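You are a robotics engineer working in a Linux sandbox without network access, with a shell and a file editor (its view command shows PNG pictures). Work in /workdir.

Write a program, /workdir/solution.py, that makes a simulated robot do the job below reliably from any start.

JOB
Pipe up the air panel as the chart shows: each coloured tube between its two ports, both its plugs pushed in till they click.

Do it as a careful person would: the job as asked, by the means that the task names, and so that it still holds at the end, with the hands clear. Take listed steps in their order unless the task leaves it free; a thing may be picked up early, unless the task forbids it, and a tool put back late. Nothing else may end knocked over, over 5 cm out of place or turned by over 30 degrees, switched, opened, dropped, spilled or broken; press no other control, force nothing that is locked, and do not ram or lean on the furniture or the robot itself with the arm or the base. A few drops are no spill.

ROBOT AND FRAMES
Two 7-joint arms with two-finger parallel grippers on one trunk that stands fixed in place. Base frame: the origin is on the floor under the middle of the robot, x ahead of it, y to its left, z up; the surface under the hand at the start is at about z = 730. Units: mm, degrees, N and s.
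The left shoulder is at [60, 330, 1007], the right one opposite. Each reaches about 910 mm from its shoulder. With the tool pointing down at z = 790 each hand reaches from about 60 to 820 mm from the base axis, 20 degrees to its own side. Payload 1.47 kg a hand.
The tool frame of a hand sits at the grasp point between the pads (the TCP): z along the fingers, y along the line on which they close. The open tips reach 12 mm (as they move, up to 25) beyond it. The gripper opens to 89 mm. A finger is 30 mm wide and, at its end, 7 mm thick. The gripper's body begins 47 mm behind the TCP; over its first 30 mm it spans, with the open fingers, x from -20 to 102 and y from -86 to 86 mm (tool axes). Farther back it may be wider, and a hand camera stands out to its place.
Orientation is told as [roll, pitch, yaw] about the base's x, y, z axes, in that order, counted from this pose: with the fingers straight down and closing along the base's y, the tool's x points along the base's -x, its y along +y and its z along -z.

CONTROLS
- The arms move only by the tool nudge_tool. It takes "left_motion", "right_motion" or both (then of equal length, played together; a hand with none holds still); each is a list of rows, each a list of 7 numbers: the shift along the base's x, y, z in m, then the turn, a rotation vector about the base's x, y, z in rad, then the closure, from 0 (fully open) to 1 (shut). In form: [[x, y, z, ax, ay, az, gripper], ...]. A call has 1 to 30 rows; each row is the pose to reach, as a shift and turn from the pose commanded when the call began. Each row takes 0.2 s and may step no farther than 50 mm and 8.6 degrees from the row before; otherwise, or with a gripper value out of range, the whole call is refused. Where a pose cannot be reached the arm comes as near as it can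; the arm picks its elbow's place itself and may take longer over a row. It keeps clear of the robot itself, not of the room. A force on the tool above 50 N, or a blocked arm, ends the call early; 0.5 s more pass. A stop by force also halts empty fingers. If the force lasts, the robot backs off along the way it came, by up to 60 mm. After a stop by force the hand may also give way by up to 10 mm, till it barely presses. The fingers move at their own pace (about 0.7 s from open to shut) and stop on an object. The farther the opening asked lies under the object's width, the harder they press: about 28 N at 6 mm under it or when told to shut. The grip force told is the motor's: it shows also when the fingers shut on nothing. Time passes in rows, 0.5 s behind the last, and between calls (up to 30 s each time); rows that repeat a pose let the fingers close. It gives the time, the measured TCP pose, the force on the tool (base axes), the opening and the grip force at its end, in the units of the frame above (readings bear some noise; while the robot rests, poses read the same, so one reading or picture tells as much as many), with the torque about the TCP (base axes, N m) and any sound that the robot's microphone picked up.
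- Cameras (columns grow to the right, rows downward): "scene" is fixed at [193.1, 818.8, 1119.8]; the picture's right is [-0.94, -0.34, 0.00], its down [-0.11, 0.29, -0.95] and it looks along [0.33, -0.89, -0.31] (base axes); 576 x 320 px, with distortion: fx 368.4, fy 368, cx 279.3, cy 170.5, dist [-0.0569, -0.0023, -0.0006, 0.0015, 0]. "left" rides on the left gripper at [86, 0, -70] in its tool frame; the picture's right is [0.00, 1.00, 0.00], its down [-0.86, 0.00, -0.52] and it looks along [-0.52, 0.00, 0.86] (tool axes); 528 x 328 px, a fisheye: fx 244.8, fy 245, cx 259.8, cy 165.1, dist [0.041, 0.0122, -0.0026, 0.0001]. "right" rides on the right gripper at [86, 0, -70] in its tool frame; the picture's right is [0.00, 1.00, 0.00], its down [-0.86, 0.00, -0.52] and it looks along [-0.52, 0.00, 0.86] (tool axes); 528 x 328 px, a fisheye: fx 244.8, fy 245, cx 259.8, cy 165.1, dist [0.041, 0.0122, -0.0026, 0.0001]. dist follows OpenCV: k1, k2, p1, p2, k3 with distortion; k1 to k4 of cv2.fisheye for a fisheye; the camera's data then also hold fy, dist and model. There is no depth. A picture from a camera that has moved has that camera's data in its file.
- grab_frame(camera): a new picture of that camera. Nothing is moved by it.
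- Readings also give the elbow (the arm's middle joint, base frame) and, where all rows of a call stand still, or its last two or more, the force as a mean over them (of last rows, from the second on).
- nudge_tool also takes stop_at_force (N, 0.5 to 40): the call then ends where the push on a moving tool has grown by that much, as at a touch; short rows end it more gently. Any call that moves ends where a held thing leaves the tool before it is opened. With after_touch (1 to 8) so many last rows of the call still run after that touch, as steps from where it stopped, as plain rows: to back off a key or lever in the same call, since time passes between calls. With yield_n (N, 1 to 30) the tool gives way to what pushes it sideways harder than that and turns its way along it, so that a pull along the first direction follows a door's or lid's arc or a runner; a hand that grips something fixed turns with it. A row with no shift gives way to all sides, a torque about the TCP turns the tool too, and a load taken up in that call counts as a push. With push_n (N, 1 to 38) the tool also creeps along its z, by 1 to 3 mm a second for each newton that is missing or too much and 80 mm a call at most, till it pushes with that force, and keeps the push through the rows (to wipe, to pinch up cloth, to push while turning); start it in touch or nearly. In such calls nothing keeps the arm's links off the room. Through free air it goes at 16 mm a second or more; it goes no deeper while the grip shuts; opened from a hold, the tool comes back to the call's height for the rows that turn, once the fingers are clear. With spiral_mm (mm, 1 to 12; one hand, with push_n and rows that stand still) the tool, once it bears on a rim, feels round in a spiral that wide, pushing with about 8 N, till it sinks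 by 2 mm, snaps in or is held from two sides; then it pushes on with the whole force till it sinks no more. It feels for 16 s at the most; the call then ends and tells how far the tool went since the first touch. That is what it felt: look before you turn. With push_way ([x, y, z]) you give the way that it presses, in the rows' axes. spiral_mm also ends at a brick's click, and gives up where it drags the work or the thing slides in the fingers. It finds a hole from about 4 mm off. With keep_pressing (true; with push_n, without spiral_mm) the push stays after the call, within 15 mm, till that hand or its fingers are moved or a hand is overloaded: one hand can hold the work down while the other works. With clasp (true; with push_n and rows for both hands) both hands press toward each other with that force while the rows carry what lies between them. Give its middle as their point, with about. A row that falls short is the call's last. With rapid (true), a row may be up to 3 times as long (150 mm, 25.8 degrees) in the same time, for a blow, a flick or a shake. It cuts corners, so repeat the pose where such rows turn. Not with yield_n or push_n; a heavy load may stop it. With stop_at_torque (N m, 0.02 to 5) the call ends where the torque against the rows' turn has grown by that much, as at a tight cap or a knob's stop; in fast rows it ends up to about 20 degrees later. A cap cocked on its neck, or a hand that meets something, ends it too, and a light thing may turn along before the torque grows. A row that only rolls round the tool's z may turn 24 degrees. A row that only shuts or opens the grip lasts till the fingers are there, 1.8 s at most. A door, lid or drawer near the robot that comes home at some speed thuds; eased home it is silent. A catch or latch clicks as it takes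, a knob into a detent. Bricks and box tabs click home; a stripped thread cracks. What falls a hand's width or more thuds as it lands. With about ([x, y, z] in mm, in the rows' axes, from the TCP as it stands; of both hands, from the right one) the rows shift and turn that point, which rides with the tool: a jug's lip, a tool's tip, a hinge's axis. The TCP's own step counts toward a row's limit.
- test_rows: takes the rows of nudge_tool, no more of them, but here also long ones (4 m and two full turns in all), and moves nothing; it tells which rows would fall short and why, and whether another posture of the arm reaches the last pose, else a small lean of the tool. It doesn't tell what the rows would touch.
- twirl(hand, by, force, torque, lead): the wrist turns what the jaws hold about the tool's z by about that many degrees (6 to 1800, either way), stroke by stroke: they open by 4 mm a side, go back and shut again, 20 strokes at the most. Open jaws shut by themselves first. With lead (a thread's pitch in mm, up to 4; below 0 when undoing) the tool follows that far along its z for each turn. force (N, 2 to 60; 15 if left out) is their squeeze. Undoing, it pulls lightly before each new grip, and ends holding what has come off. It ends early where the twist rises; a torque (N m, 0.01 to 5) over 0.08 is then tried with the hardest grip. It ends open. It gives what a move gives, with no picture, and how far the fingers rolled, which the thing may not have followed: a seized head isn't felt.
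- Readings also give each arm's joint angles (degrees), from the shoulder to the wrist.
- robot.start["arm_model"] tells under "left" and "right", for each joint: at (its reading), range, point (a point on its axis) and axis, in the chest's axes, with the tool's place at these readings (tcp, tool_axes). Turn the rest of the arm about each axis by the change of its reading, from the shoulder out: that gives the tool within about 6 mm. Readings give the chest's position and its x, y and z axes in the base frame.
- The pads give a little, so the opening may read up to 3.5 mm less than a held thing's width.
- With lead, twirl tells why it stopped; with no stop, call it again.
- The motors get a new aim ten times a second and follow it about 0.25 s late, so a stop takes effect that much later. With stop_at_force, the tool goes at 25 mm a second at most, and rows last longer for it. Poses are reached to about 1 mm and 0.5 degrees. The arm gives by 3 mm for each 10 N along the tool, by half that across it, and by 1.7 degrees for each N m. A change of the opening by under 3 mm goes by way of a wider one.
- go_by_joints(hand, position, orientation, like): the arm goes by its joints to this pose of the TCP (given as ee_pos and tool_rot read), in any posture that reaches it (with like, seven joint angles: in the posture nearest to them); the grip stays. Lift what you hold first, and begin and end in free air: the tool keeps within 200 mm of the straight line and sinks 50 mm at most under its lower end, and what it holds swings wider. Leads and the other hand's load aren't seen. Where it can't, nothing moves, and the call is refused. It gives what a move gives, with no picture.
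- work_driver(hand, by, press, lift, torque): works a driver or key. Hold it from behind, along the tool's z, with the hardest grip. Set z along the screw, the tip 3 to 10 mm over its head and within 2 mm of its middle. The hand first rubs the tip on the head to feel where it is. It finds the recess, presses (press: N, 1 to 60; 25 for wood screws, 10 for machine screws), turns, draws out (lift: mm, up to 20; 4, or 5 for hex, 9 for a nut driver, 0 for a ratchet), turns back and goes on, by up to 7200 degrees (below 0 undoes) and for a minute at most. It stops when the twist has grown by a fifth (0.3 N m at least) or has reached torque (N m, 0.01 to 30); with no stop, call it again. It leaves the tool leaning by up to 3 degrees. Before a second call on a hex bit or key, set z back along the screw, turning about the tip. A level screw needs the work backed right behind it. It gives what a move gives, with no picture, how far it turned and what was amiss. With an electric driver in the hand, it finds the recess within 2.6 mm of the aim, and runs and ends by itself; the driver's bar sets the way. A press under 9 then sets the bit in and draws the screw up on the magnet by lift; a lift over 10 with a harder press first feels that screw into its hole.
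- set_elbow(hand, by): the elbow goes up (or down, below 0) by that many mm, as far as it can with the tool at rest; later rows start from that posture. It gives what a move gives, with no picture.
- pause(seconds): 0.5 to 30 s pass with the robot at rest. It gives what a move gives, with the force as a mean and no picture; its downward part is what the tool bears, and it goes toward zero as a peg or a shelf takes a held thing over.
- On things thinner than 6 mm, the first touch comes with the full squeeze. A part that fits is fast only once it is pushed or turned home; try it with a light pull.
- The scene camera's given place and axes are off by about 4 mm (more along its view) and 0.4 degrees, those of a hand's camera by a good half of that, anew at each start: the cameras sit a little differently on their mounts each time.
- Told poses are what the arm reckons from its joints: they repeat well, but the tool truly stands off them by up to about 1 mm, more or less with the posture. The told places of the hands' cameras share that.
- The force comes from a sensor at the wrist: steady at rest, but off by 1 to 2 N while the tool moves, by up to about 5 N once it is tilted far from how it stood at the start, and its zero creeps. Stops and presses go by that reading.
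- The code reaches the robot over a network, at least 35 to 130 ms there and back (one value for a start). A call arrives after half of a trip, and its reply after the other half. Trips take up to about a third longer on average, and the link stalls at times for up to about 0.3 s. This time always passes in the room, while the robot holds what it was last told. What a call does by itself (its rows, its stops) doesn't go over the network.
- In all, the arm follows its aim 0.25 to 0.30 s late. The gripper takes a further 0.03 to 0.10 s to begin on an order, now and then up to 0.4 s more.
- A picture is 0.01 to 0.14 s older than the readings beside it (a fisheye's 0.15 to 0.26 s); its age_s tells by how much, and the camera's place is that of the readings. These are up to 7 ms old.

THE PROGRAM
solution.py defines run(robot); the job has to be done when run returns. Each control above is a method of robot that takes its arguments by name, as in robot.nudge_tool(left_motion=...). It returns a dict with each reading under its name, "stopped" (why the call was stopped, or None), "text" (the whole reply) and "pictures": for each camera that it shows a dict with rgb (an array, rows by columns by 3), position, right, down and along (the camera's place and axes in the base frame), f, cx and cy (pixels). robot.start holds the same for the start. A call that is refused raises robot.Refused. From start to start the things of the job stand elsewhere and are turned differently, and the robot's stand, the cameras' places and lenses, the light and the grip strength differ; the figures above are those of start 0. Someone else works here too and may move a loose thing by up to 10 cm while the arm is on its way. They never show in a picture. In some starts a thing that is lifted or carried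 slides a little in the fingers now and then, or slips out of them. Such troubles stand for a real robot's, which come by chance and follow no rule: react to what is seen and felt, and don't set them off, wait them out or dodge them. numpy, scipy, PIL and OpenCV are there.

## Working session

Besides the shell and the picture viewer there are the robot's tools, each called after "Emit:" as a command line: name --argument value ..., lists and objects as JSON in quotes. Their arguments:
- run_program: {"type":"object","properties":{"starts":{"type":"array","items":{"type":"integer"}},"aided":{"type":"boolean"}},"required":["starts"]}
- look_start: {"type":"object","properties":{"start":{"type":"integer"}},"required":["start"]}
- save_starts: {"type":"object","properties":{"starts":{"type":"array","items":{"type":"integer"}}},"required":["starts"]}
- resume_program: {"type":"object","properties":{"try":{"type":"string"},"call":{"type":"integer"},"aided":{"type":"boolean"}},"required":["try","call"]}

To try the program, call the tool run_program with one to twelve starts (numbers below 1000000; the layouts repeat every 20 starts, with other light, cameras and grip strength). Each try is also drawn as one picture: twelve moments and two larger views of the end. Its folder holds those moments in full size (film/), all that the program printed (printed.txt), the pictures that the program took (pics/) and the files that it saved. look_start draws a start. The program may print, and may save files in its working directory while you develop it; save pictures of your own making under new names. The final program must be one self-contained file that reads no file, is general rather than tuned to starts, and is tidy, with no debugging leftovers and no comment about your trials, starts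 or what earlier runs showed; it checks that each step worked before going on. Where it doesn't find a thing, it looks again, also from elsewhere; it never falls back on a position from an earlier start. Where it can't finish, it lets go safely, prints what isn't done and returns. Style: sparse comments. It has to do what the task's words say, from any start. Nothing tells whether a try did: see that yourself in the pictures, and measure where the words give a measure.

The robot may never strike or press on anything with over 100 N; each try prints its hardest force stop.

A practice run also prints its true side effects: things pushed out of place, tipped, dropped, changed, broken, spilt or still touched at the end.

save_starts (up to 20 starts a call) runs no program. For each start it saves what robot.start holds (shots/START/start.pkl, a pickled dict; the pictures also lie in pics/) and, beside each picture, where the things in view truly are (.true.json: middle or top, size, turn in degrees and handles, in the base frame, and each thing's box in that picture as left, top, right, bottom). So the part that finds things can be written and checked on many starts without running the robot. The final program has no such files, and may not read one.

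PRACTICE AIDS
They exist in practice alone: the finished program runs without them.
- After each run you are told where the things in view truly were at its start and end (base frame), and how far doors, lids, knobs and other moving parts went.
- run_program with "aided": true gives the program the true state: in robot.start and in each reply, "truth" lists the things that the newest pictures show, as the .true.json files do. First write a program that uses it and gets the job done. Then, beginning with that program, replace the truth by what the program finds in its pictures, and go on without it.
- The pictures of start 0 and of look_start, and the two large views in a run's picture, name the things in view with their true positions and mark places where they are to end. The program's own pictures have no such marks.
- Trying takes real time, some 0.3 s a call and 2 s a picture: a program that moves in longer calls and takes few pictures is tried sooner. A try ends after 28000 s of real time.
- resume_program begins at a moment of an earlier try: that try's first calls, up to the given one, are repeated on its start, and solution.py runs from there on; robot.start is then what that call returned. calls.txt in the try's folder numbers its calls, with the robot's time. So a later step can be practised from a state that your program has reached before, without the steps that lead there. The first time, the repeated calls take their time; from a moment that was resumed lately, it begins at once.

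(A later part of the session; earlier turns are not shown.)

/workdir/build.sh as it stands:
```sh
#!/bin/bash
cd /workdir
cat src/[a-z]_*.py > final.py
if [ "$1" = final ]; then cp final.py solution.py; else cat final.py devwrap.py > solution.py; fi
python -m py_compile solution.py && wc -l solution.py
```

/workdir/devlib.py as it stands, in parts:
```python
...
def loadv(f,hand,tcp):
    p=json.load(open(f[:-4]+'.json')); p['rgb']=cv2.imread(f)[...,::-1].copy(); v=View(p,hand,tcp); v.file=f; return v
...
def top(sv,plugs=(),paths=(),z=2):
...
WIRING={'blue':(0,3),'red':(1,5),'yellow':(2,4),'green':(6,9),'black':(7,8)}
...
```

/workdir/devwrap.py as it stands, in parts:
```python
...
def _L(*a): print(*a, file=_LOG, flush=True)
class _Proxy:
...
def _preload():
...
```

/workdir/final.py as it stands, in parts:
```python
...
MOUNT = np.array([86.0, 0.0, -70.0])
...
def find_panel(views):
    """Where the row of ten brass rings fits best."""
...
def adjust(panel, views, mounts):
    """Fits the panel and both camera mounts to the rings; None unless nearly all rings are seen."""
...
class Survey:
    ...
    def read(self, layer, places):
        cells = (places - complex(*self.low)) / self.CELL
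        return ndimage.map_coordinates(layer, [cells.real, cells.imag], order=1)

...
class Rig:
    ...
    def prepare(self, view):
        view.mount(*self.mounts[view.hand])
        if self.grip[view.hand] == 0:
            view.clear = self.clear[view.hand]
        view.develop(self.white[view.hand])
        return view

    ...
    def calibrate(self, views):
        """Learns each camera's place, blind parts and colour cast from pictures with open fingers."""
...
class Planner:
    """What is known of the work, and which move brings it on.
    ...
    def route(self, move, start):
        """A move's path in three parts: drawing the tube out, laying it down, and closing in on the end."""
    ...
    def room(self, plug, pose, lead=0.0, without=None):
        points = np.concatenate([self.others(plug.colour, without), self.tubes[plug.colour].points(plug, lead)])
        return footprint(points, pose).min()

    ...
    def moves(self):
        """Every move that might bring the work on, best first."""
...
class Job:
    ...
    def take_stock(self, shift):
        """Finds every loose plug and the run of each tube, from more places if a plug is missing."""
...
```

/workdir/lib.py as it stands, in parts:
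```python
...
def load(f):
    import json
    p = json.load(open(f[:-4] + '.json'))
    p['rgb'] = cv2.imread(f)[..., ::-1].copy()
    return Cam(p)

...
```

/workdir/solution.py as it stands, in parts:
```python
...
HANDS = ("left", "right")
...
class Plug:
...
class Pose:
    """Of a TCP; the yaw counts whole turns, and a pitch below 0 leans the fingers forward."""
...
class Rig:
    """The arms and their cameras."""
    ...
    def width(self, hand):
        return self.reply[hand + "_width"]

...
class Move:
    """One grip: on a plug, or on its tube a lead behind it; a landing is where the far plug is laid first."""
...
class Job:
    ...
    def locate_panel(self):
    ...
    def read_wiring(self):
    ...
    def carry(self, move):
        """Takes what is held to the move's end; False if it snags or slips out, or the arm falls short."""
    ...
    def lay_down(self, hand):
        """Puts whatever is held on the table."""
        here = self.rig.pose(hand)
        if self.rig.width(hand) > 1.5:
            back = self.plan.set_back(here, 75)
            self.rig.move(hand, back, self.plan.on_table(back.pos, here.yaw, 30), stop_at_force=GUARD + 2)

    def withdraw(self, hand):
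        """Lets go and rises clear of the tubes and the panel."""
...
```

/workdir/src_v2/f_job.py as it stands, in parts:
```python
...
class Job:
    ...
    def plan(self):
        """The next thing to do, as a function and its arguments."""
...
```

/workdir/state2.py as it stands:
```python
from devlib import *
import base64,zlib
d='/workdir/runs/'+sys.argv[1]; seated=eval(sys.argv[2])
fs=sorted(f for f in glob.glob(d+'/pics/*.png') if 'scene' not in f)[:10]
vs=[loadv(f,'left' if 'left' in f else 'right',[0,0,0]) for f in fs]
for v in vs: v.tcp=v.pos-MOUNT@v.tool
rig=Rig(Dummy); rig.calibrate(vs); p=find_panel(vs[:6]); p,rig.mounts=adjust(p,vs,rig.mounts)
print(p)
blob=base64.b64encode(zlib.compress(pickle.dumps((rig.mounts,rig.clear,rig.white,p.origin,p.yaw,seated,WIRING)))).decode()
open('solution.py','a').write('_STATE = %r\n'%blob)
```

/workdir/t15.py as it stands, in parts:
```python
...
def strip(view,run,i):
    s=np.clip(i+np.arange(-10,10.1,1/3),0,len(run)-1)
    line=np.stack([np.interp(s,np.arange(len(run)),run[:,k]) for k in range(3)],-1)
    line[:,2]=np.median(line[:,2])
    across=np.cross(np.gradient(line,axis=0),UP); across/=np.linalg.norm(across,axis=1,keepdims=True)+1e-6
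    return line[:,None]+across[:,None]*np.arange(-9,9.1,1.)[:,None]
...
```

```bash
cd /workdir; cat > seq.py <<'EOF'
import sys,glob
for d in sorted(glob.glob('/workdir/runs/'+sys.argv[1]+'*')):
    L=[l.split() for l in open(d+'/calls.txt') if l[0].isdigit()]
    s=''.join({'nudge_tool':'n','grab_frame':'g','test_rows':'t','go_by_joints':'J'}.get(l[3],'?') for l in L)
    print('==',d.split('/')[-1],len(s), open(d+'/printed.txt').read().strip())
    import re
    pos=0
    for m in re.finditer(r'(nggngg)+nJ*',s):
        if m.start()>pos: print('  %3d %6.0fs %s'%(pos+1,float(L[pos][1]),s[pos:m.start()]), '| survey x%d'%(m[0].count('g')//4))
        pos=m.end()
EOF
python seq.py 025_start132651; python seq.py 025_start138898; cat runs/025_start132651/printed.txt; grep -v "nudge_tool$\|grab_frame$\|test_rows$\|go_by_joints$" runs/025_start132651/calls.txt; ls runs/025_start132651/film
```

```text
== 025_start132651 526 
    1      2s nJJgg | survey x1
   13     19s ggnng | survey x1
   25     43s tngngnnnnnnnnnnnngnnnnnnnnn | survey x3
   71    150s tngngnnnnnnnngnnnnnnnn | survey x1
  100    198s tngngnnnnnnnnnnnngnnnnnnnn | survey x1
  134    298s tngngnnnnnnnngnnnnnnnn | survey x2
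  169    354s tngngnnnnnnnnnnnngnnnnnnnn | survey x2
  209    451s tngngnnnnnnnngnnnnnnnn | survey x2
  244    511s tnnnnnnnnnnnn | survey x2
  270    564s tnnnnnnnnnnn | survey x2
  295    621s tngngnnnnnnnnnnnngnnnnnnnn | survey x3
  340    728s tngngnnnnnnnngnnnnnnnn | survey x3
  381    793s tnnnnnnnnnnn | survey x1
  400    835s tngngnnnnnnnnnnnngnnnnnnnn | survey x1
  433    916s tngngnnnnnnnngnnnnnnnnn | survey x1
  464    966s nnnnnnnn | survey x1
  479    991s tnnnnnnnnnnn | survey x1
  498   1028s tngngnnnnnnnngnnnnnnnn | survey x1
== 025_start138898 457 
    1      2s nJJgg | survey x1
   13     19s ggnng | survey x1
   26     43s tngngnnnnnnnnnnnngnnnnnnnn | survey x1
   59    130s tngngnnnnnnnnnnnn | survey x1
   84    177s tnnnnnnnnnnn | survey x1
  104    220s tngngnnnnnnnngnnnnnnnn | survey x1
  133    272s tngngnnnnnnnnnnnngnnnnnnnn | survey x1
  167    353s tngngnnnnnnnngnnnnnnnn | survey x1
  197    408s tngngnnnnnnnnn | survey x1
  219    453s tngngnnnnnnnnnnnnnnn | survey x1
  247    534s tngngnnnnnnnnnnnngnnnnnnnnn | survey x1
  281    618s tngngnnnnnnnngnnnnnnnn | survey x1
  312    672s tngngnnnnnnnnnnnngnnnnnnnn | survey x1
  346    751s tngngnnnnnnnngnnnnnnnn | survey x1
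  376    801s tnnnnnnnnnnn | survey x1
  395    838s tngngnnnnnnnnnnnngnnnnnnnn | survey x1
  429    924s tngngnnnnnnnngnnnnnnnn | survey x1
00_0s.png
01_39s.png
02_73s.png
03_114s.png
04_165s.png
05_255s.png
06_324s.png
07_454s.png
08_628s.png
09_792s.png
10_929s.png
11_1076s.png
```

View /workdir/runs/025_start132651/film.png

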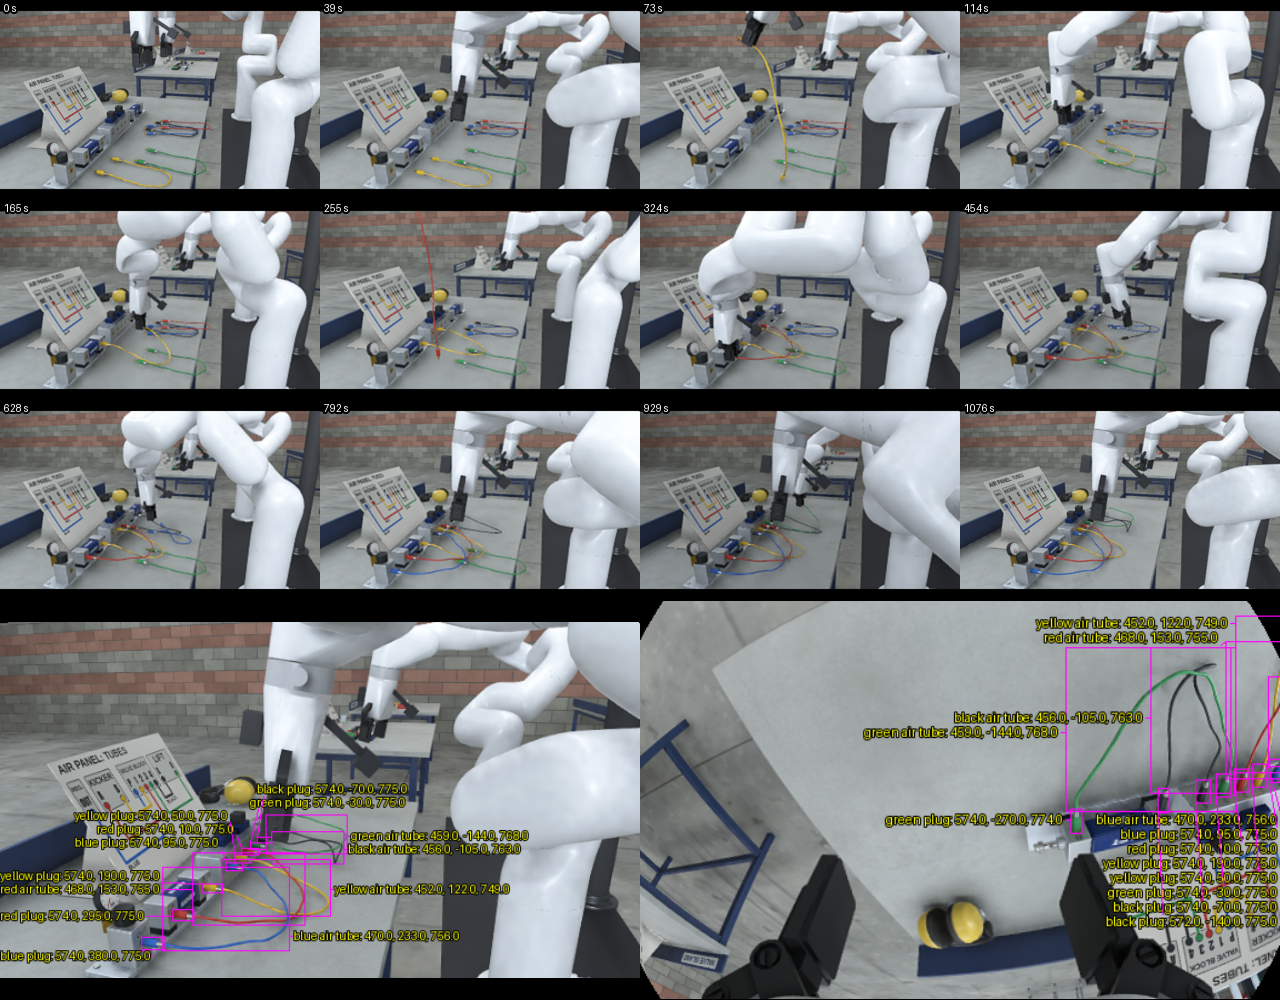

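```bash
cd /workdir; ls runs/025_start132651/pics | grep png | tail -42 | tr '\n' ' '; echo; sed -n 428,482p runs/025_start132651/calls.txt | tr '\n' ';'; cat mont.py
```

```text
416_right.png 418_left.png 419_right.png 421_left.png 422_right.png 424_left.png 425_right.png 427_left.png 428_right.png 444_left.png 445_right.png 447_left.png 448_right.png 453_right.png 455_right.png 469_right.png 479_left.png 480_right.png 482_left.png 483_right.png 487_right.png 489_right.png 499_right.png 510_left.png 511_right.png 513_left.png 514_right.png 527_left.png 528_right.png 530_left.png 531_right.png 546_left.png 547_right.png 549_left.png 550_right.png 554_left.png 557_left.png 566_left.png 576_left.png 577_right.png 579_left.png 580_right.png 
428 908.6 s grab_frame;429 910.7 s nudge_tool;430 910.8 s grab_frame;431 910.9 s grab_frame;432 915.4 s nudge_tool;433 915.7 s test_rows;434 918.1 s nudge_tool;435 918.2 s grab_frame;436 919.5 s nudge_tool;437 919.7 s grab_frame;438 921.3 s nudge_tool;439 924.5 s nudge_tool;440 926.0 s nudge_tool;441 929.2 s nudge_tool;442 930.4 s nudge_tool;443 931.6 s nudge_tool;444 933.9 s nudge_tool;445 935.6 s nudge_tool;446 935.7 s grab_frame;447 937.0 s nudge_tool;448 938.0 s nudge_tool;449 940.9 s nudge_tool;450 943.5 s nudge_tool;451 945.1 s nudge_tool;452 946.7 s nudge_tool;453 948.1 s nudge_tool;454 950.0 s nudge_tool;455 951.4 s nudge_tool;456 953.6 s nudge_tool;457 953.7 s grab_frame;458 953.8 s grab_frame;459 955.9 s nudge_tool;460 956.0 s grab_frame;461 956.1 s grab_frame;462 960.9 s nudge_tool;463 962.0 s go_by_joints;464 965.9 s nudge_tool;465 967.9 s nudge_tool;466 971.2 s nudge_tool;467 972.7 s nudge_tool;468 974.1 s nudge_tool;469 975.9 s nudge_tool;470 977.5 s nudge_tool;471 980.2 s nudge_tool;472 982.8 s nudge_tool;473 982.9 s grab_frame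;474 983.0 s grab_frame;475 985.2 s nudge_tool;476 985.3 s grab_frame;477 985.4 s grab_frame;478 990.9 s nudge_tool;479 991.3 s test_rows;480 994.8 s nudge_tool;481 996.0 s nudge_tool;482 999.3 s nudge_tool;import sys, cv2, numpy as np
def mont(files,out,cols=2,s=1.5):
    ims=[cv2.imread(f) for f in files]
    ims=[cv2.resize(i,None,fx=s,fy=s,interpolation=cv2.INTER_CUBIC) for i in ims]
    h=max(i.shape[0] for i in ims); w=max(i.shape[1] for i in ims)
    rows=(len(ims)+cols-1)//cols
    M=np.zeros((rows*h,cols*w,3),np.uint8)
    for k,i in enumerate(ims):
        cv2.putText(i,'/'.join(files[k].split('/')[-3:]),(4,14),0,0.45,(0,255,255),1)
        M[(k//cols)*h:(k//cols)*h+i.shape[0],(k%cols)*w:(k%cols)*w+i.shape[1]]=i
    cv2.imwrite(out,M)
if __name__=='__main__':
    mont(sys.argv[4:],sys.argv[1],int(sys.argv[2]),float(sys.argv[3]))
```

```bash
cd /workdir; P=runs/025_start132651/pics; python mont.py v/a.png 3 1.0 $P/469_right.png $P/480_right.png $P/483_right.png $P/487_right.png $P/489_right.png $P/499_right.png $P/511_right.png $P/514_right.png $P/513_left.png $P/528_right.png $P/531_right.png $P/550_right.png; for n in 469 487 489 499; do python -c "
import json;print($n,json.load(open('$P/${n}_right.json'))['position'])"; done
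```

```text
469 [444.2, -31.5, 863.7]
487 [439.3, -304.8, 932.7]
489 [403.0, -227.0, 901.1]
499 [443.5, -270.8, 864.1]
```

View /workdir/v/a.png

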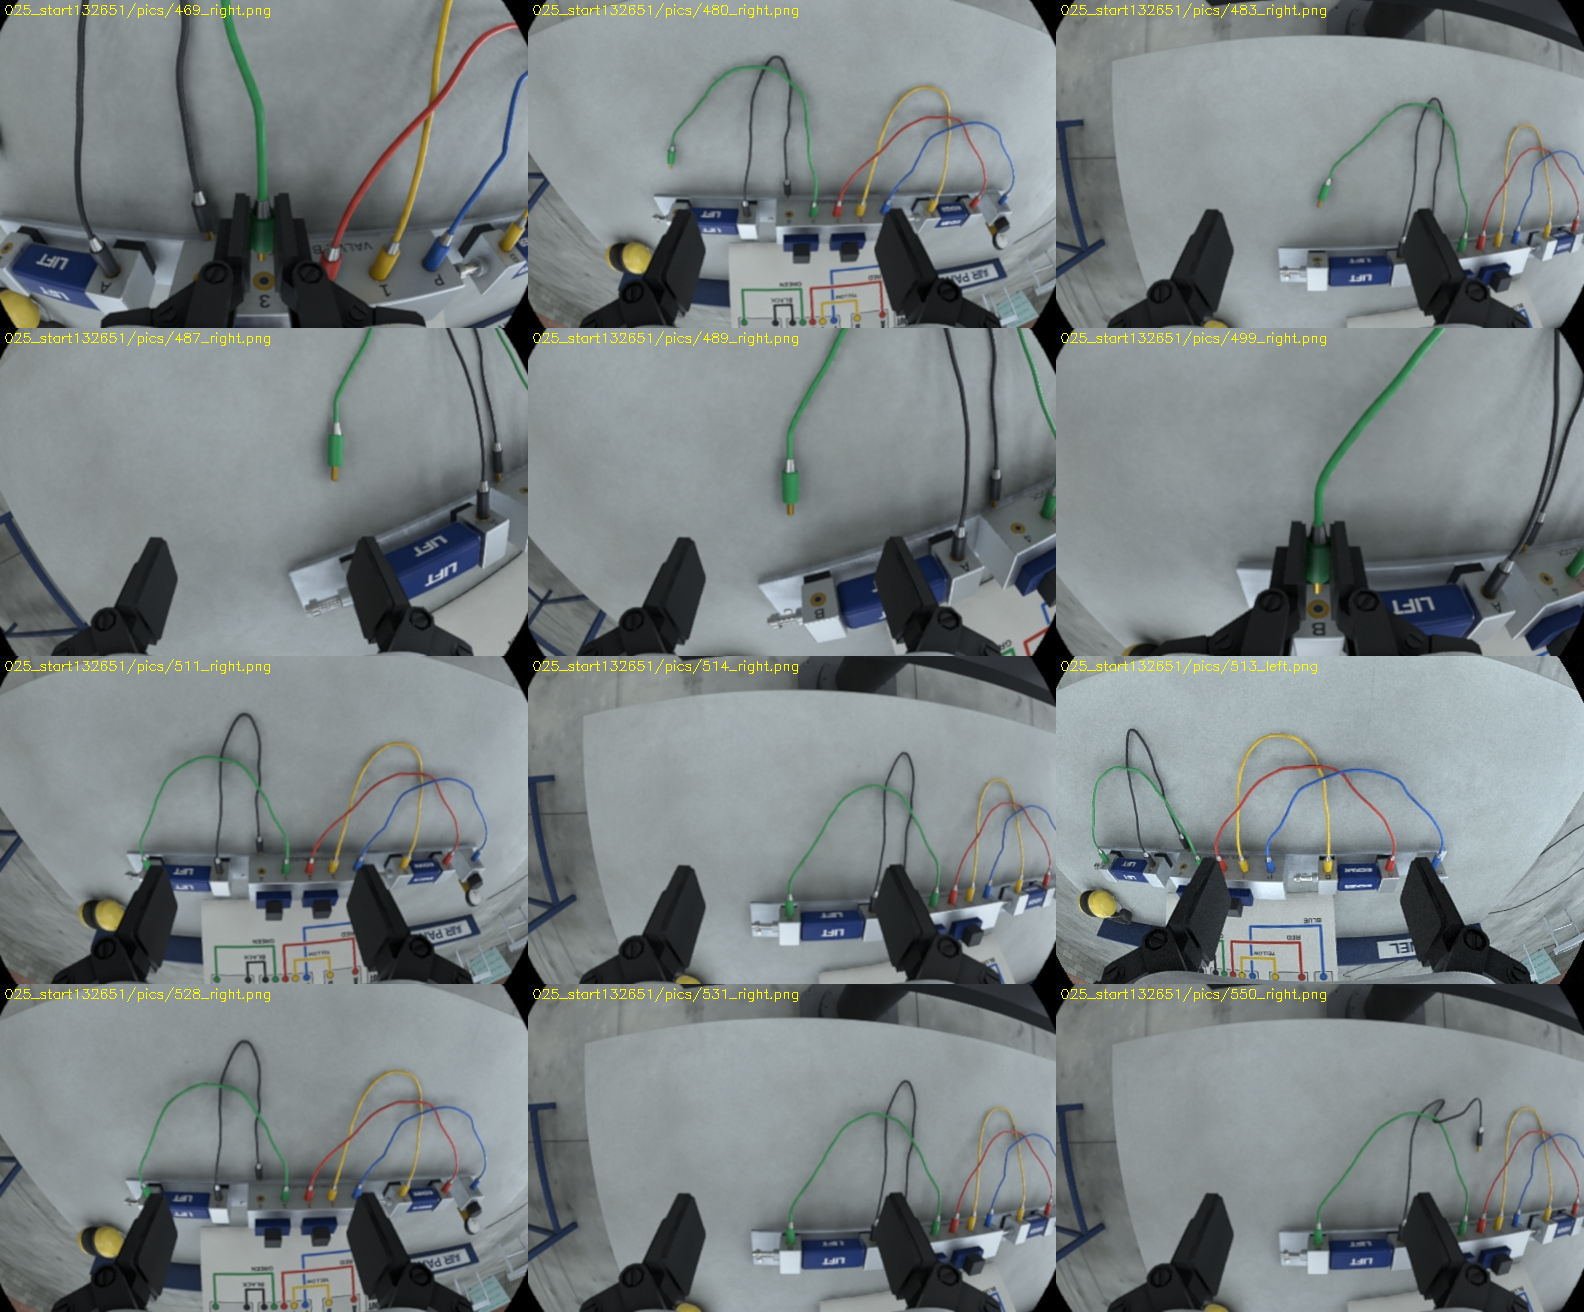

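```bash
cd /workdir; P=runs/025_start132651/pics; python - <<'EOF'
import glob,json
for f in sorted(glob.glob('/workdir/runs/025_start132651/pics/*.json')):
    n=int(f.split('/')[-1][:3])
    if 160<n<450:
        p=json.load(open(f)); print(f.split('/')[-1][:-5],[round(x) for x in p['position']],end='; ')
EOF
sed -n '169,300p' runs/025_start132651/calls.txt | awk '{printf "%s:%s%s ", $1,$2,substr($4,1,1)}'
```

```text
161_left [256, 168, 1024]; 162_right [377, -271, 1094]; 168_left [417, 303, 932]; 170_left [399, 218, 901]; 180_left [442, 293, 865]; 191_left [376, 368, 1095]; 192_right [257, -70, 1023]; 194_left [256, 168, 1023]; 195_right [378, -271, 1095]; 198_left [348, 398, 1096]; 199_right [288, -41, 1024]; 201_left [286, 199, 1024]; 202_right [347, -240, 1094]; 206_left [440, -97, 932]; 208_left [372, -148, 902]; 224_left [443, -142, 865]; 234_left [377, 368, 1095]; 235_right [258, -70, 1024]; 238_left [256, 168, 1024]; 239_right [378, -270, 1095]; 241_left [347, 399, 1094]; 242_right [287, -40, 1023]; 244_left [286, 198, 1024]; 245_right [348, -241, 1095]; 251_left [332, 33, 933]; 253_left [319, -53, 900]; 262_left [443, -72, 865]; 273_left [376, 368, 1094]; 274_right [258, -70, 1024]; 276_left [256, 169, 1024]; 277_right [377, -271, 1094]; 279_left [347, 398, 1095]; 280_right [287, -40, 1024]; 282_left [286, 198, 1024]; 283_right [347, -240, 1094]; 301_left [376, 369, 1095]; 302_right [257, -71, 1023]; 304_left [256, 168, 1023]; 305_right [377, -271, 1095]; 307_left [347, 399, 1096]; 308_right [288, -41, 1024]; 310_left [286, 198, 1024]; 311_right [347, -240, 1094]; 328_left [376, 368, 1094]; 329_right [258, -70, 1024]; 331_left [256, 168, 1024]; 332_right [377, -270, 1094]; 334_left [347, 398, 1095]; 335_right [288, -40, 1024]; 337_left [286, 198, 1024]; 338_right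 [347, -242, 1094]; 342_left [446, 17, 934]; 344_left [388, -38, 914]; 359_left [443, 93, 864]; 369_left [377, 368, 1095]; 370_right [257, -70, 1024]; 372_left [256, 168, 1024]; 373_right [378, -271, 1095]; 375_left [346, 398, 1095]; 376_right [287, -39, 1023]; 379_left [286, 198, 1024]; 380_right [348, -241, 1095]; 382_left [407, 339, 1095]; 383_right [228, -100, 1024]; 385_left [226, 138, 1024]; 386_right [408, -301, 1094]; 390_left [422, 388, 933]; 392_left [430, 303, 902]; 402_left [443, 378, 865]; 412_left [376, 368, 1094]; 413_right [258, -71, 1024]; 415_left [256, 168, 1024]; 416_right [376, -270, 1095]; 418_left [346, 397, 1094]; 419_right [288, -40, 1024]; 421_left [286, 198, 1024]; 422_right [347, -241, 1094]; 424_left [407, 339, 1095]; 425_right [228, -100, 1023]; 427_left [226, 137, 1023]; 428_right [407, -300, 1094]; 444_left [377, 370, 1095]; 445_right [258, -70, 1024]; 447_left [256, 167, 1023]; 448_right [377, -271, 1095]; 169:354.5t 170:358.3n 171:358.4g 172:359.8n 173:359.8g 174:361.5n 175:364.7n 176:366.1n 177:369.8n 178:374.3n 179:379.9n 180:385.1n 181:390.2n 182:398.1n 183:404.7n 184:406.7n 185:408.5n 186:408.6g 187:409.9n 188:411.0n 189:413.9n 190:415.6n 191:417.2n 192:419.0n 193:420.8n 194:422.4n 195:426.6n 196:426.7g 197:426.8g 198:428.8n 199:428.9g 200:429.0g 201:434.6n 202:434.7g 203:434.8g 204:436.8n 205:436.9g 206:437.1g 207:444.0n 208:449.3g 209:451.0t 210:453.8n 211:453.9g 212:455.3n 213:455.4g 214:456.5n 215:459.8n 216:461.2n 217:464.4n 218:466.6n 219:470.9n 220:473.2n 221:474.9n 222:475.1g 223:476.5n 224:477.5n 225:480.6n 226:482.2n 227:483.8n 228:485.2n 229:487.1n 230:488.5n 231:491.9n 232:491.9g 233:492.1g 234:494.2n 235:494.4g 236:494.5g 237:499.3n 238:499.4g 239:499.5g 240:502.3n 241:502.4g 242:502.5g 243:509.4n 244:510.7t 245:514.5n 246:515.7n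 247:519.0n 248:520.4n 249:525.6n 250:531.3n 251:533.5n 252:534.7n 253:536.2n 254:538.9n 255:540.9n 256:542.1n 257:545.1n 258:545.2g 259:545.3g 260:547.4n 261:547.5g 262:547.6g 263:553.2n 264:553.3g 265:553.4g 266:556.2n 267:556.3g 268:556.4g 269:563.2n 270:564.5t 271:568.1n 272:569.4n 273:572.7n 274:574.1n 275:582.7n 276:590.4n 277:593.8n 278:595.0n 279:596.4n 280:598.6n 281:599.8n 282:602.8n 283:602.9g 284:603.0g 285:605.1n 286:605.2g 287:605.3g 288:610.3n 289:610.4g 290:610.5g 291:612.6n 292:612.7g 293:612.9g 294:619.7n 295:621.2t 296:624.6n 297:624.7g 298:626.1n 299:626.2g 300:627.8n 
```

```bash
cd /workdir; P=runs/025_start132651/pics; python mont.py v/a.png 3 1.0 $P/192_right.png $P/224_left.png $P/235_right.png $P/253_left.png $P/262_left.png $P/274_right.png $P/302_right.png $P/329_right.png $P/344_left.png $P/370_right.png $P/413_right.png $P/445_right.png
```

```text
(no output)
```

View /workdir/v/a.png

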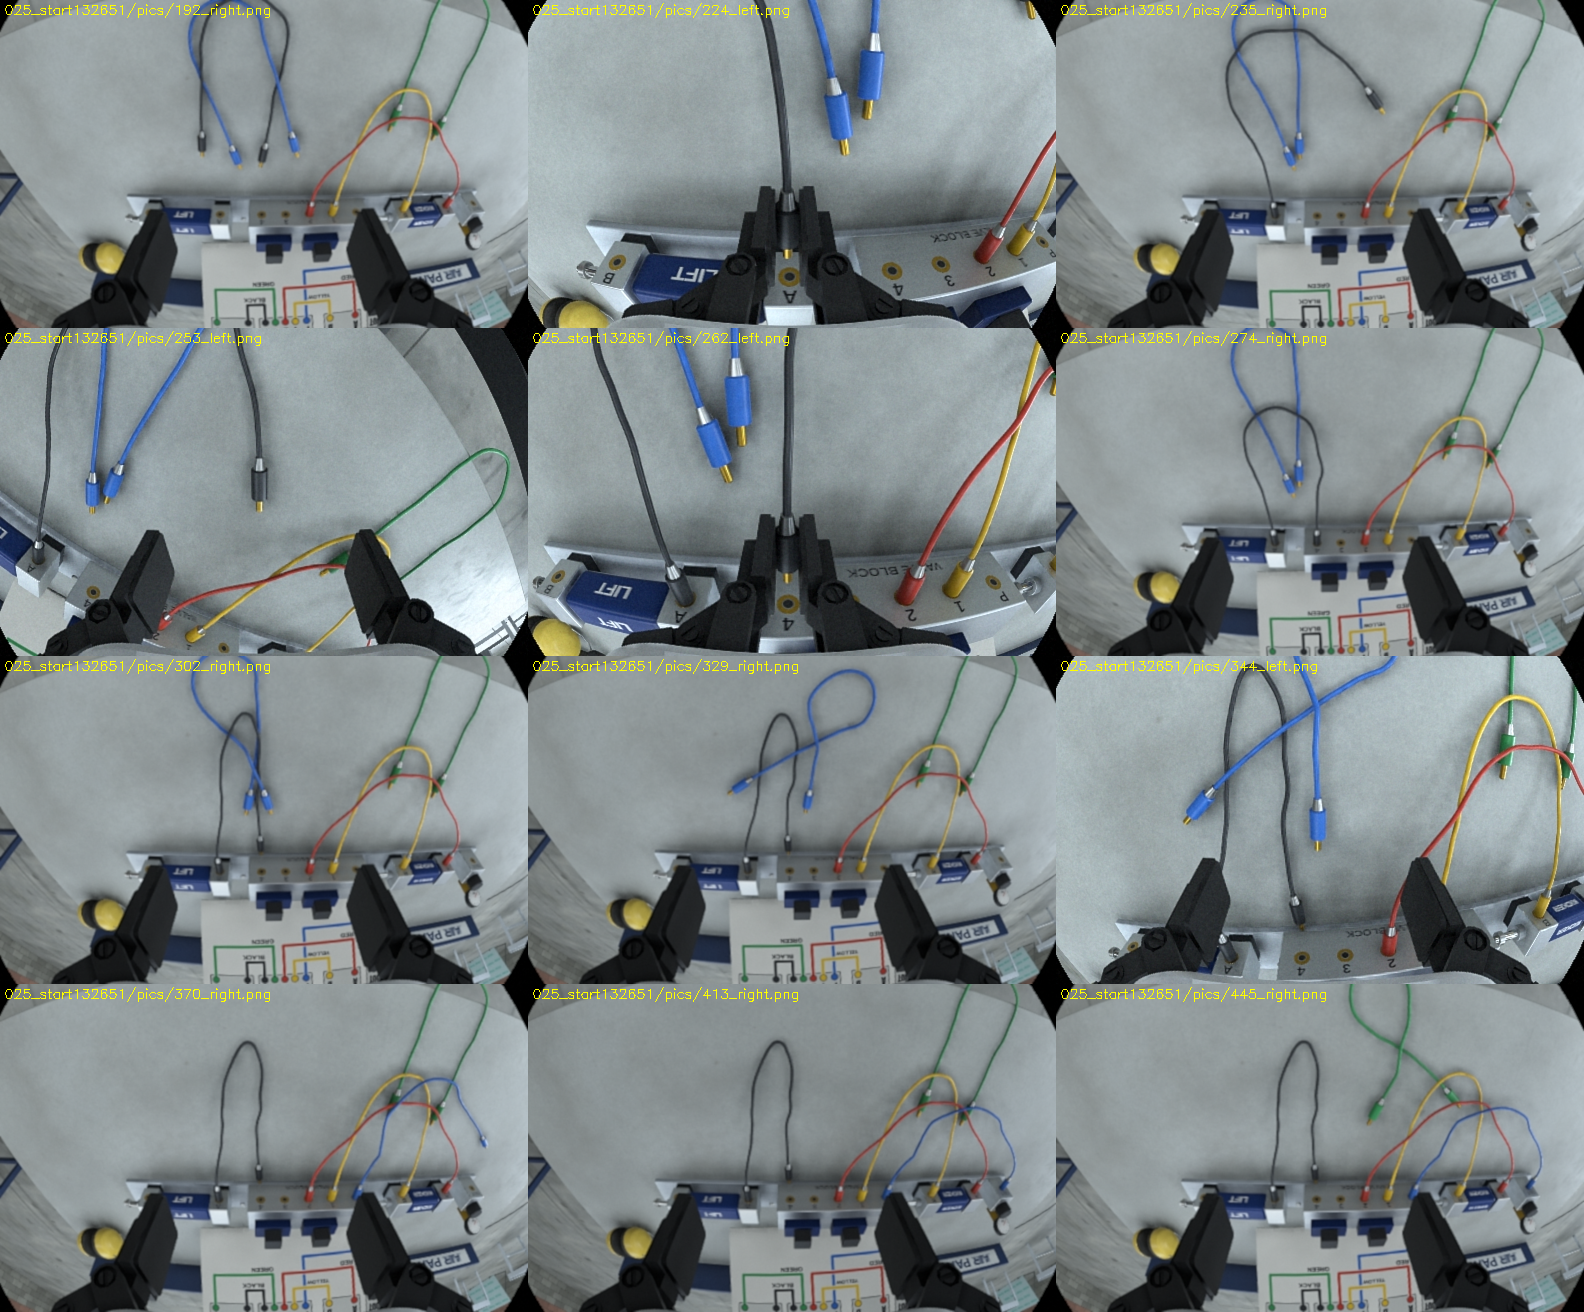

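```bash
cd /workdir; ./build.sh && python state2.py 025_start132651 "[1,2,4,5,7,8]" && cat >> solution.py <<'EOF'
_CAP = 2
def _tr(self, tag):
    self.rig.robot.grab_frame(camera='right')
    self.rig.robot.grab_frame(camera='scene')
    _L('   TRUTH', tag, [(t['name'][:5], t['centre']) for t in _T.get('truth', []) if t['name'] in ('black plug', 'blue plug')])
_carry = Job.carry
def _carry2(self, m):
    mv = Rig.move
    def mv2(rig, *a, **k):
        r = mv(rig, *a, **k); _L('      ', rig.reply['text'][:260].replace('\n', ' | ')) if rig.reply['stopped'] else 0; _tr(self, ''); return r
    Rig.move = mv2
    try: return _carry(self, m)
    finally: Rig.move = mv
Job.carry = _carry2
EOF
python -m py_compile solution.py
```

```text
1482 solution.py
Panel(origin=array([583.81,  48.79, 774.91]), yaw=np.float64(-0.027612593296584758))
```

Emit:
resume_program --try "025_start132651" --call 230 --aided true

```text
start 132651: the program ran to its end; ended at 633 s after 89 calls; force stops 0; side effects: none; picture: runs/026_start132651/film.png
truly, at the start (base frame, mm): blue air tube middle [358.0, -100.0, 734.0]; blue plug middle [468.0, -22.0, 736.0], turned -74.0 degrees; blue plug middle [492.0, -109.0, 736.0], turned -76.0 degrees; red air tube middle [306.0, -169.0, 735.0]; red plug middle [425.0, -105.0, 736.0], turned -81.0 degrees; red plug middle [440.0, -194.0, 736.0], turned -81.0 degrees; yellow air tube middle [398.0, 283.0, 733.0]; yellow plug middle [530.0, 311.0, 736.0], turned -98.0 degrees; yellow plug middle [519.0, 221.0, 736.0], turned -98.0 degrees; green air tube middle [299.0, 187.0, 733.0]; green plug middle [431.0, 214.0, 736.0], turned -98.0 degrees; green plug middle [419.0, 125.0, 736.0], turned -98.0 degrees; black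 air tube middle [352.0, -93.0, 735.0]; black plug middle [488.0, -68.0, 736.0], turned -99.0 degrees; black plug middle [466.0, -159.0, 736.0], turned -97.0 degrees
truly, at the end (base frame, mm): blue air tube middle [356.0, -124.0, 733.0]; blue plug middle [469.0, -96.0, 737.0], turned -90.0 degrees; blue plug middle [493.0, -112.0, 737.0], turned -76.0 degrees; red air tube middle [468.0, 153.0, 757.0]; red plug middle [574.0, 295.0, 775.0], turned -90.0 degrees; red plug middle [574.0, 10.0, 775.0], turned -90.0 degrees; yellow air tube middle [451.0, 120.0, 750.0]; yellow plug middle [574.0, 190.0, 774.0], turned -90.0 degrees; yellow plug middle [574.0, 50.0, 775.0], turned -90.0 degrees; green air tube middle [406.0, -194.0, 743.0]; green plug middle [574.0, -270.0, 774.0], turned 90.0 degrees; green plug middle [449.0, -53.0, 738.0], turned 102.0 degrees; black air tube middle [450.0, -115.0, 754.0]; black plug middle [574.0, -70.0, 775.0], turned -90.0 degrees; black plug middle [574.0, -140.0, 775.0], turned -90.0 degrees
```

```bash
cd /workdir; ./build.sh final; grep -v "^    #" runs/026_start132651/log.txt | cut -c1-170 | head -20; cat > t21.py <<'EOF'
from devlib import *
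d='/workdir/runs/025_start132651'
def lv(f):
    v=loadv(f,'left' if 'left' in f.split('/')[-1] else 'right',[0,0,0]); v.tcp=v.pos-MOUNT@v.tool; return v
fs=sorted(f for f in glob.glob(d+'/pics/*.png') if 'scene' not in f)
vs=[lv(f) for f in fs[:10]]
rig=Rig(Dummy); rig.calibrate(vs); p=find_panel(vs[:6]); p,rig.mounts=adjust(p,vs,rig.mounts)
lo,hi=int(sys.argv[1]),int(sys.argv[2])
views=[rig.prepare(lv(f)) for f in fs if lo<=int(f.split('/')[-1][:3])<=hi]
job=Job(Dummy); job.rig=rig; job.panel=p; job.plan=Planner(p,WIRING); job.plan.seated=set(eval(sys.argv[3]))
it=iter([views[i:i+4] for i in range(0,len(views),4)])
job.look_round=lambda s: next(it); job.park=lambda: None
job.take_stock(0)
P=job.plan
print({c:[(q.centre.round(),round(q.heading),round(q.score,2)) for q in v] for c,v in P.loose.items()})
ms=P.moves()
for m in ms[:6]:
    print(m.hand,m.plug.colour,m.plug.centre.round(),'grasp',m.grasp.pos.round(),round(m.grasp.yaw),'lead',m.lead,'port',m.port,'end',m.end.pos.round(),round(m.end.yaw),'room',P.room(m.plug,m.grasp,m.lead).round(1))
print([[(q.pos.round(),round(q.yaw)) for q in part] for part in P.route(ms[0],ms[0].grasp)])
pickle.dump([(m.hand,m.grasp.pos,m.grasp.yaw,m.end.pos,m.end.yaw) for m in ms[:6]],open('/tmp/m.pkl','wb'))
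im=top(job.survey,[q for v in P.loose.values() for q in v],[t.run for t in P.tubes.values()])
cv2.imwrite('v/a.png',im)
EOF
python t21.py 273 283 "[1,2,4,5,7,8]"
```

```text
1344 solution.py
SURVEY 1 call 13 views 8 seated [1, 2, 4, 5, 7, 8]
  tangle {}
PLAN left green y-5 lead 51 port None at [355. 223.] to [339.  19.] land [414.  19.] h-0
  pinch -> True 
   TRUTH  [('blue ', [469.0, -96.0, 737.0]), ('blue ', [493.0, -112.0, 737.0]), ('black', [574.0, -70.0, 775.0]), ('black', [574.0, -140.0, 775.0])]
   TRUTH  [('blue ', [469.0, -96.0, 737.0]), ('blue ', [493.0, -112.0, 737.0]), ('black', [574.0, -70.0, 775.0]), ('black', [574.0, -140.0, 775.0])]
   TRUTH  [('blue ', [469.0, -96.0, 737.0]), ('blue ', [493.0, -112.0, 737.0]), ('black', [574.0, -70.0, 775.0]), ('black', [574.0, -140.0, 775.0])]
   TRUTH  [('blue ', [469.0, -96.0, 737.0]), ('blue ', [493.0, -112.0, 737.0]), ('black', [574.0, -70.0, 775.0]), ('black', [574.0, -140.0, 775.0])]
  carry -> True 
  carry_out -> True 
SURVEY 2 call 40 views 4 seated [1, 2, 4, 5, 7, 8]
  tangle {}
  odd <green [416.5 116.3 736.4] h28 r0 s0.54> true [418.0, 117.0, 737.0] h208 tilt92
PLAN right green y34 lead 0 port 9 at [407.  23.] to [ 530. -271.] land [434. -11.] h-0
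  look_closely -> <green [413.3  26.2 736.4] h36 r0 s0.94> true [414.0, 28.0, 737.0] h215 tilt93
  pick -> <green [  5.4   0.  -20.3] h0 r-0 s0.00> 
   TRUTH  [('blue ', [469.0, -96.0, 737.0]), ('blue ', [493.0, -112.0, 737.0]), ('black', [574.0, -70.0, 775.0]), ('black', [574.0, -140.0, 775.0])]
   TRUTH  [('blue ', [469.0, -96.0, 737.0]), ('blue ', [493.0, -112.0, 737.0]), ('black', [574.0, -70.0, 775.0]), ('black', [574.0, -140.0, 775.0])]
   TRUTH  [('blue ', [469.0, -96.0, 737.0]), ('blue ', [493.0, -112.0, 737.0]), ('black', [574.0, -70.0, 775.0]), ('black', [574.0, -140.0, 775.0])]
   TRUTH  [('blue ', [469.0, -96.0, 737.0]), ('blue ', [493.0, -112.0, 737.0]), ('black', [574.0, -70.0, 775.0]), ('black', [574.0, -140.0, 775.0])]
{'blue': [(array([468., -97., 736.]), 0, np.float64(0.89)), (array([ 491., -112.,  736.]), 14, np.float64(0.87))], 'red': [], 'yellow': [], 'green': [(array([429., 213., 736.]), -7, np.float64(0.67)), (array([416., 123., 736.]), -5, np.float64(0.58))], 'black': []}
left green [429. 213. 736.] grasp [355. 223. 755.] -3 lead 51.0 port None end [339.  19. 758.] 0 room 11.9
right green [429. 213. 736.] grasp [355. 223. 755.] -3 lead 51.0 port None end [339.  19. 758.] 0 room 11.9
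left green [429. 213. 736.] grasp [355. 223. 755.] -3 lead 51.0 port None end [319.   4. 758.] 0 room 11.9
right green [429. 213. 736.] grasp [355. 223. 755.] -3 lead 51.0 port None end [319.   4. 758.] 0 room 11.9
left blue [ 491. -112.  736.] grasp [ 419. -132.  755.] 17 lead 51.0 port None end [359. -11. 758.] 0 room 9.5
right blue [ 491. -112.  736.] grasp [ 419. -132.  755.] 17 lead 51.0 port None end [359. -11. 758.] 0 room 9.5
[[(array([355., 223., 866.]), -3), (array([400.,  19., 869.]), 0)], [(array([400.,  19., 839.]), 0), (array([339.,  19., 766.]), 0)], [(array([339.,  19., 758.]), 0)]]
```

View /workdir/v/a.png

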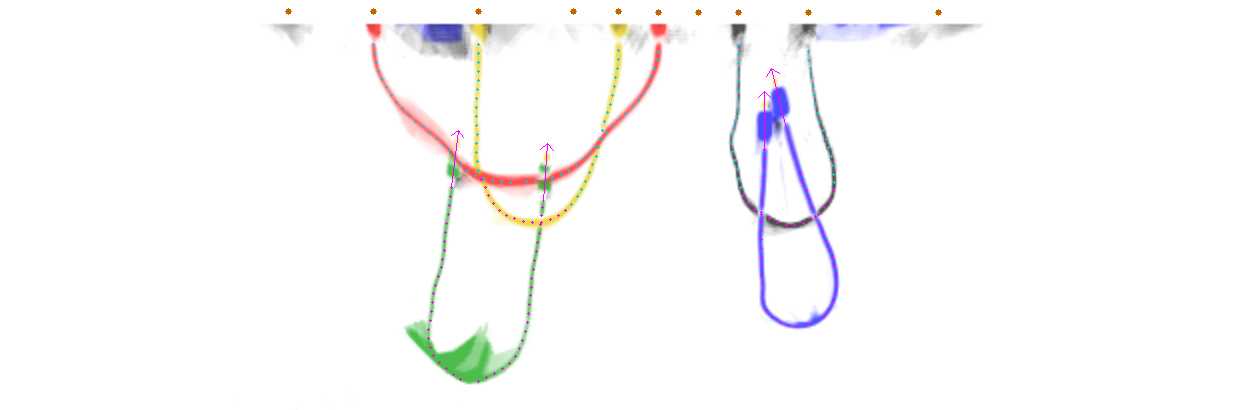

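```bash
cd /workdir; cat >> t21.py <<'EOF'
import base64
data=[(m.hand,m.plug.colour,m.plug.centre.tolist(),float(m.plug.heading),m.grasp.pos.tolist(),float(m.grasp.yaw),m.end.pos.tolist(),float(m.end.yaw),m.landing.centre.tolist(),float(m.landing.heading),m.lead) for m in ms if m.lead]
open('/tmp/moves.txt','w').write('_MOVES = %r\n'%data)
EOF
python t21.py 273 283 "[1,2,4,5,7,8]" >/dev/null; ./build.sh && python state2.py 025_start132651 "[1,2,4,5,7,8]" && cat /tmp/moves.txt >> solution.py && cat >> solution.py <<'EOF'
def run(robot):
    _preload()
    job = Job(_Proxy(robot)); rig = job.rig; job.locate_panel(); job.plan = Planner(job.panel, job.read_wiring())
    hand = min(HANDS, key=lambda h: rig.pos(h)[2]); rig.grip[hand] = 1.0
    _L(hand, rig.pos(hand), rig.reply[hand + '_tool_rot'], rig.width(hand))
    def tr():
        rig.robot.grab_frame(camera=hand); rig.robot.grab_frame(camera='scene')
        _L('   TRUTH', [(t['name'][:5], t['centre']) for t in _T.get('truth', []) if t['name'] in ('black plug', 'blue plug')])
    call = Rig.call
    def call2(self, **k):
        r = call(self, **k)
        if self.reply['stopped']: _L('      ', self.reply['text'][:500].replace('\n', ' | '))
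        tr(); return r
    Rig.call = call2
    tr()
    m = min((m for m in _MOVES if m[0] == hand), key=lambda m: round(np.linalg.norm(np.array(m[4]) - rig.pos(hand))))
    _L(m)
    move = Move(hand, Plug(m[1], np.array(m[2]), m[3]), Pose(np.array(m[4]), m[5]), Pose(np.array(m[6]), m[7]), None, Plug(m[1], np.array(m[8]), m[9]), m[10])
    if not job.carry(move): job.lay_down(hand)
    job.withdraw(hand)
EOF
python -m py_compile solution.py
```

```text
1482 solution.py
Panel(origin=array([583.81,  48.79, 774.91]), yaw=np.float64(-0.027612593296584758))
```

Emit:
resume_program --try "025_start132651" --call 248 --aided true

```text
start 132651: the program ran to its end; ended at 541 s after 23 calls; force stops 0; side effects: none; picture: runs/027_start132651/film.png
truly, at the start (base frame, mm): blue air tube middle [358.0, -100.0, 734.0]; blue plug middle [468.0, -22.0, 736.0], turned -74.0 degrees; blue plug middle [492.0, -109.0, 736.0], turned -76.0 degrees; red air tube middle [306.0, -169.0, 735.0]; red plug middle [425.0, -105.0, 736.0], turned -81.0 degrees; red plug middle [440.0, -194.0, 736.0], turned -81.0 degrees; yellow air tube middle [398.0, 283.0, 733.0]; yellow plug middle [530.0, 311.0, 736.0], turned -98.0 degrees; yellow plug middle [519.0, 221.0, 736.0], turned -98.0 degrees; green air tube middle [299.0, 187.0, 733.0]; green plug middle [431.0, 214.0, 736.0], turned -98.0 degrees; green plug middle [419.0, 125.0, 736.0], turned -98.0 degrees; black air tube middle [352.0, -93.0, 735.0]; black plug middle [488.0, -68.0, 736.0], turned -99.0 degrees; black plug middle [466.0, -159.0, 736.0], turned -97.0 degrees
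truly, at the end (base frame, mm): blue air tube middle [361.0, -74.0, 736.0]; blue plug middle [475.0, -92.0, 737.0], turned -116.0 degrees; blue plug middle [437.0, -17.0, 737.0], turned -91.0 degrees; red air tube middle [467.0, 152.0, 759.0]; red plug middle [574.0, 295.0, 775.0], turned -90.0 degrees; red plug middle [574.0, 10.0, 775.0], turned -90.0 degrees; yellow air tube middle [451.0, 129.0, 753.0]; yellow plug middle [574.0, 190.0, 774.0], turned -90.0 degrees; yellow plug middle [574.0, 50.0, 775.0], turned -90.0 degrees; green air tube middle [299.0, 186.0, 733.0]; green plug middle [431.0, 214.0, 737.0], turned -97.0 degrees; green plug middle [418.0, 123.0, 737.0], turned -95.0 degrees; black air tube middle [449.0, -89.0, 756.0]; black plug middle [574.0, -70.0, 775.0], turned -91.0 degrees; black plug middle [574.0, -139.0, 775.0], turned -92.0 degrees
```

```bash
cd /workdir; ./build.sh final; cut -c1-200 runs/027_start132651/log.txt; python mont.py v/a.png 3 1.0 $(ls runs/027_start132651/pics/*left.png | head -9)
```

```text
1344 solution.py
left [ 419.3 -131.8  755.8] [-0.2, 0.0, 17.2] 3.2
   TRUTH [('blue ', [469.0, -96.0, 737.0]), ('blue ', [493.0, -112.0, 737.0]), ('black', [574.0, -70.0, 775.0]), ('black', [574.0, -140.0, 775.0])]
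('left', 'blue', [491.05916967937446, -112.23513607310174, 736.4338234869488], 13.849327952187025, [418.83988349481695, -132.30252998867945, 755.4106389300044], 17.474416650337275, [358.78396456294547
    #3 t=526 l [419.1, -131.9, 866.5] [-0.2, 0.0, 17.2] F [0.4, 0.3, -0.5] w 3.2 j [-96, 141, -125]   
   TRUTH [('blue ', [470.0, -90.0, 737.0]), ('blue ', [478.0, -118.0, 806.0]), ('black', [574.0, -70.0, 775.0]), ('black', [574.0, -140.0, 775.0])]
    #6 t=532 l [419.1, -11.3, 869.1] [0.1, 0.0, 0.0] F [0.6, -0.1, -0.2] w 3.2 j [-95, 137, -146]   
   TRUTH [('blue ', [473.0, -87.0, 737.0]), ('blue ', [478.0, -20.0, 807.0]), ('black', [574.0, -70.0, 775.0]), ('black', [574.0, -140.0, 775.0])]
    #9 t=534 l [359.5, -10.6, 766.2] [0.1, 0.0, -0.1] F [0.5, 0.5, 0.5] w 3.2 j [-94, 144, -148]   
   TRUTH [('blue ', [471.0, -93.0, 737.0]), ('blue ', [435.0, -17.0, 737.0]), ('black', [574.0, -70.0, 775.0]), ('black', [574.0, -139.0, 775.0])]
    #12 t=536 l [358.5, -11.8, 758.4] [0.0, 0.1, -0.2] F [-0.3, 0.3, 2.9] w 3.2 j [-95, 145, -149]   
   TRUTH [('blue ', [471.0, -93.0, 737.0]), ('blue ', [435.0, -17.0, 737.0]), ('black', [574.0, -70.0, 775.0]), ('black', [574.0, -139.0, 775.0])]
  carry -> True 
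    #15 t=537 l [359.2, -11.4, 758.1] [0.0, 0.1, -0.1] F [0.9, 1.2, 3.0] w 24.3 j [-95, 145, -149]   
   TRUTH [('blue ', [474.0, -92.0, 737.0]), ('blue ', [434.0, -17.0, 737.0]), ('black', [574.0, -70.0, 775.0]), ('black', [574.0, -139.0, 775.0])]
    #18 t=540 l [358.9, -11.6, 879.4] [0.0, 0.1, -0.2] F [0.2, 0.2, 0.2] w 24.3 j [-84, 132, -135]   
   TRUTH [('blue ', [475.0, -92.0, 737.0]), ('blue ', [437.0, -17.0, 737.0]), ('black', [574.0, -70.0, 775.0]), ('black', [574.0, -139.0, 775.0])]
    #21 t=541 l [359.1, -11.1, 939.5] [-0.1, 0.0, 0.4] F [0.1, 0.4, -0.1] w 89.0 j [-81, 130, -129]   
   TRUTH [('blue ', [475.0, -92.0, 737.0]), ('blue ', [437.0, -17.0, 737.0]), ('black', [574.0, -70.0, 775.0]), ('black', [574.0, -139.0, 775.0])]
```

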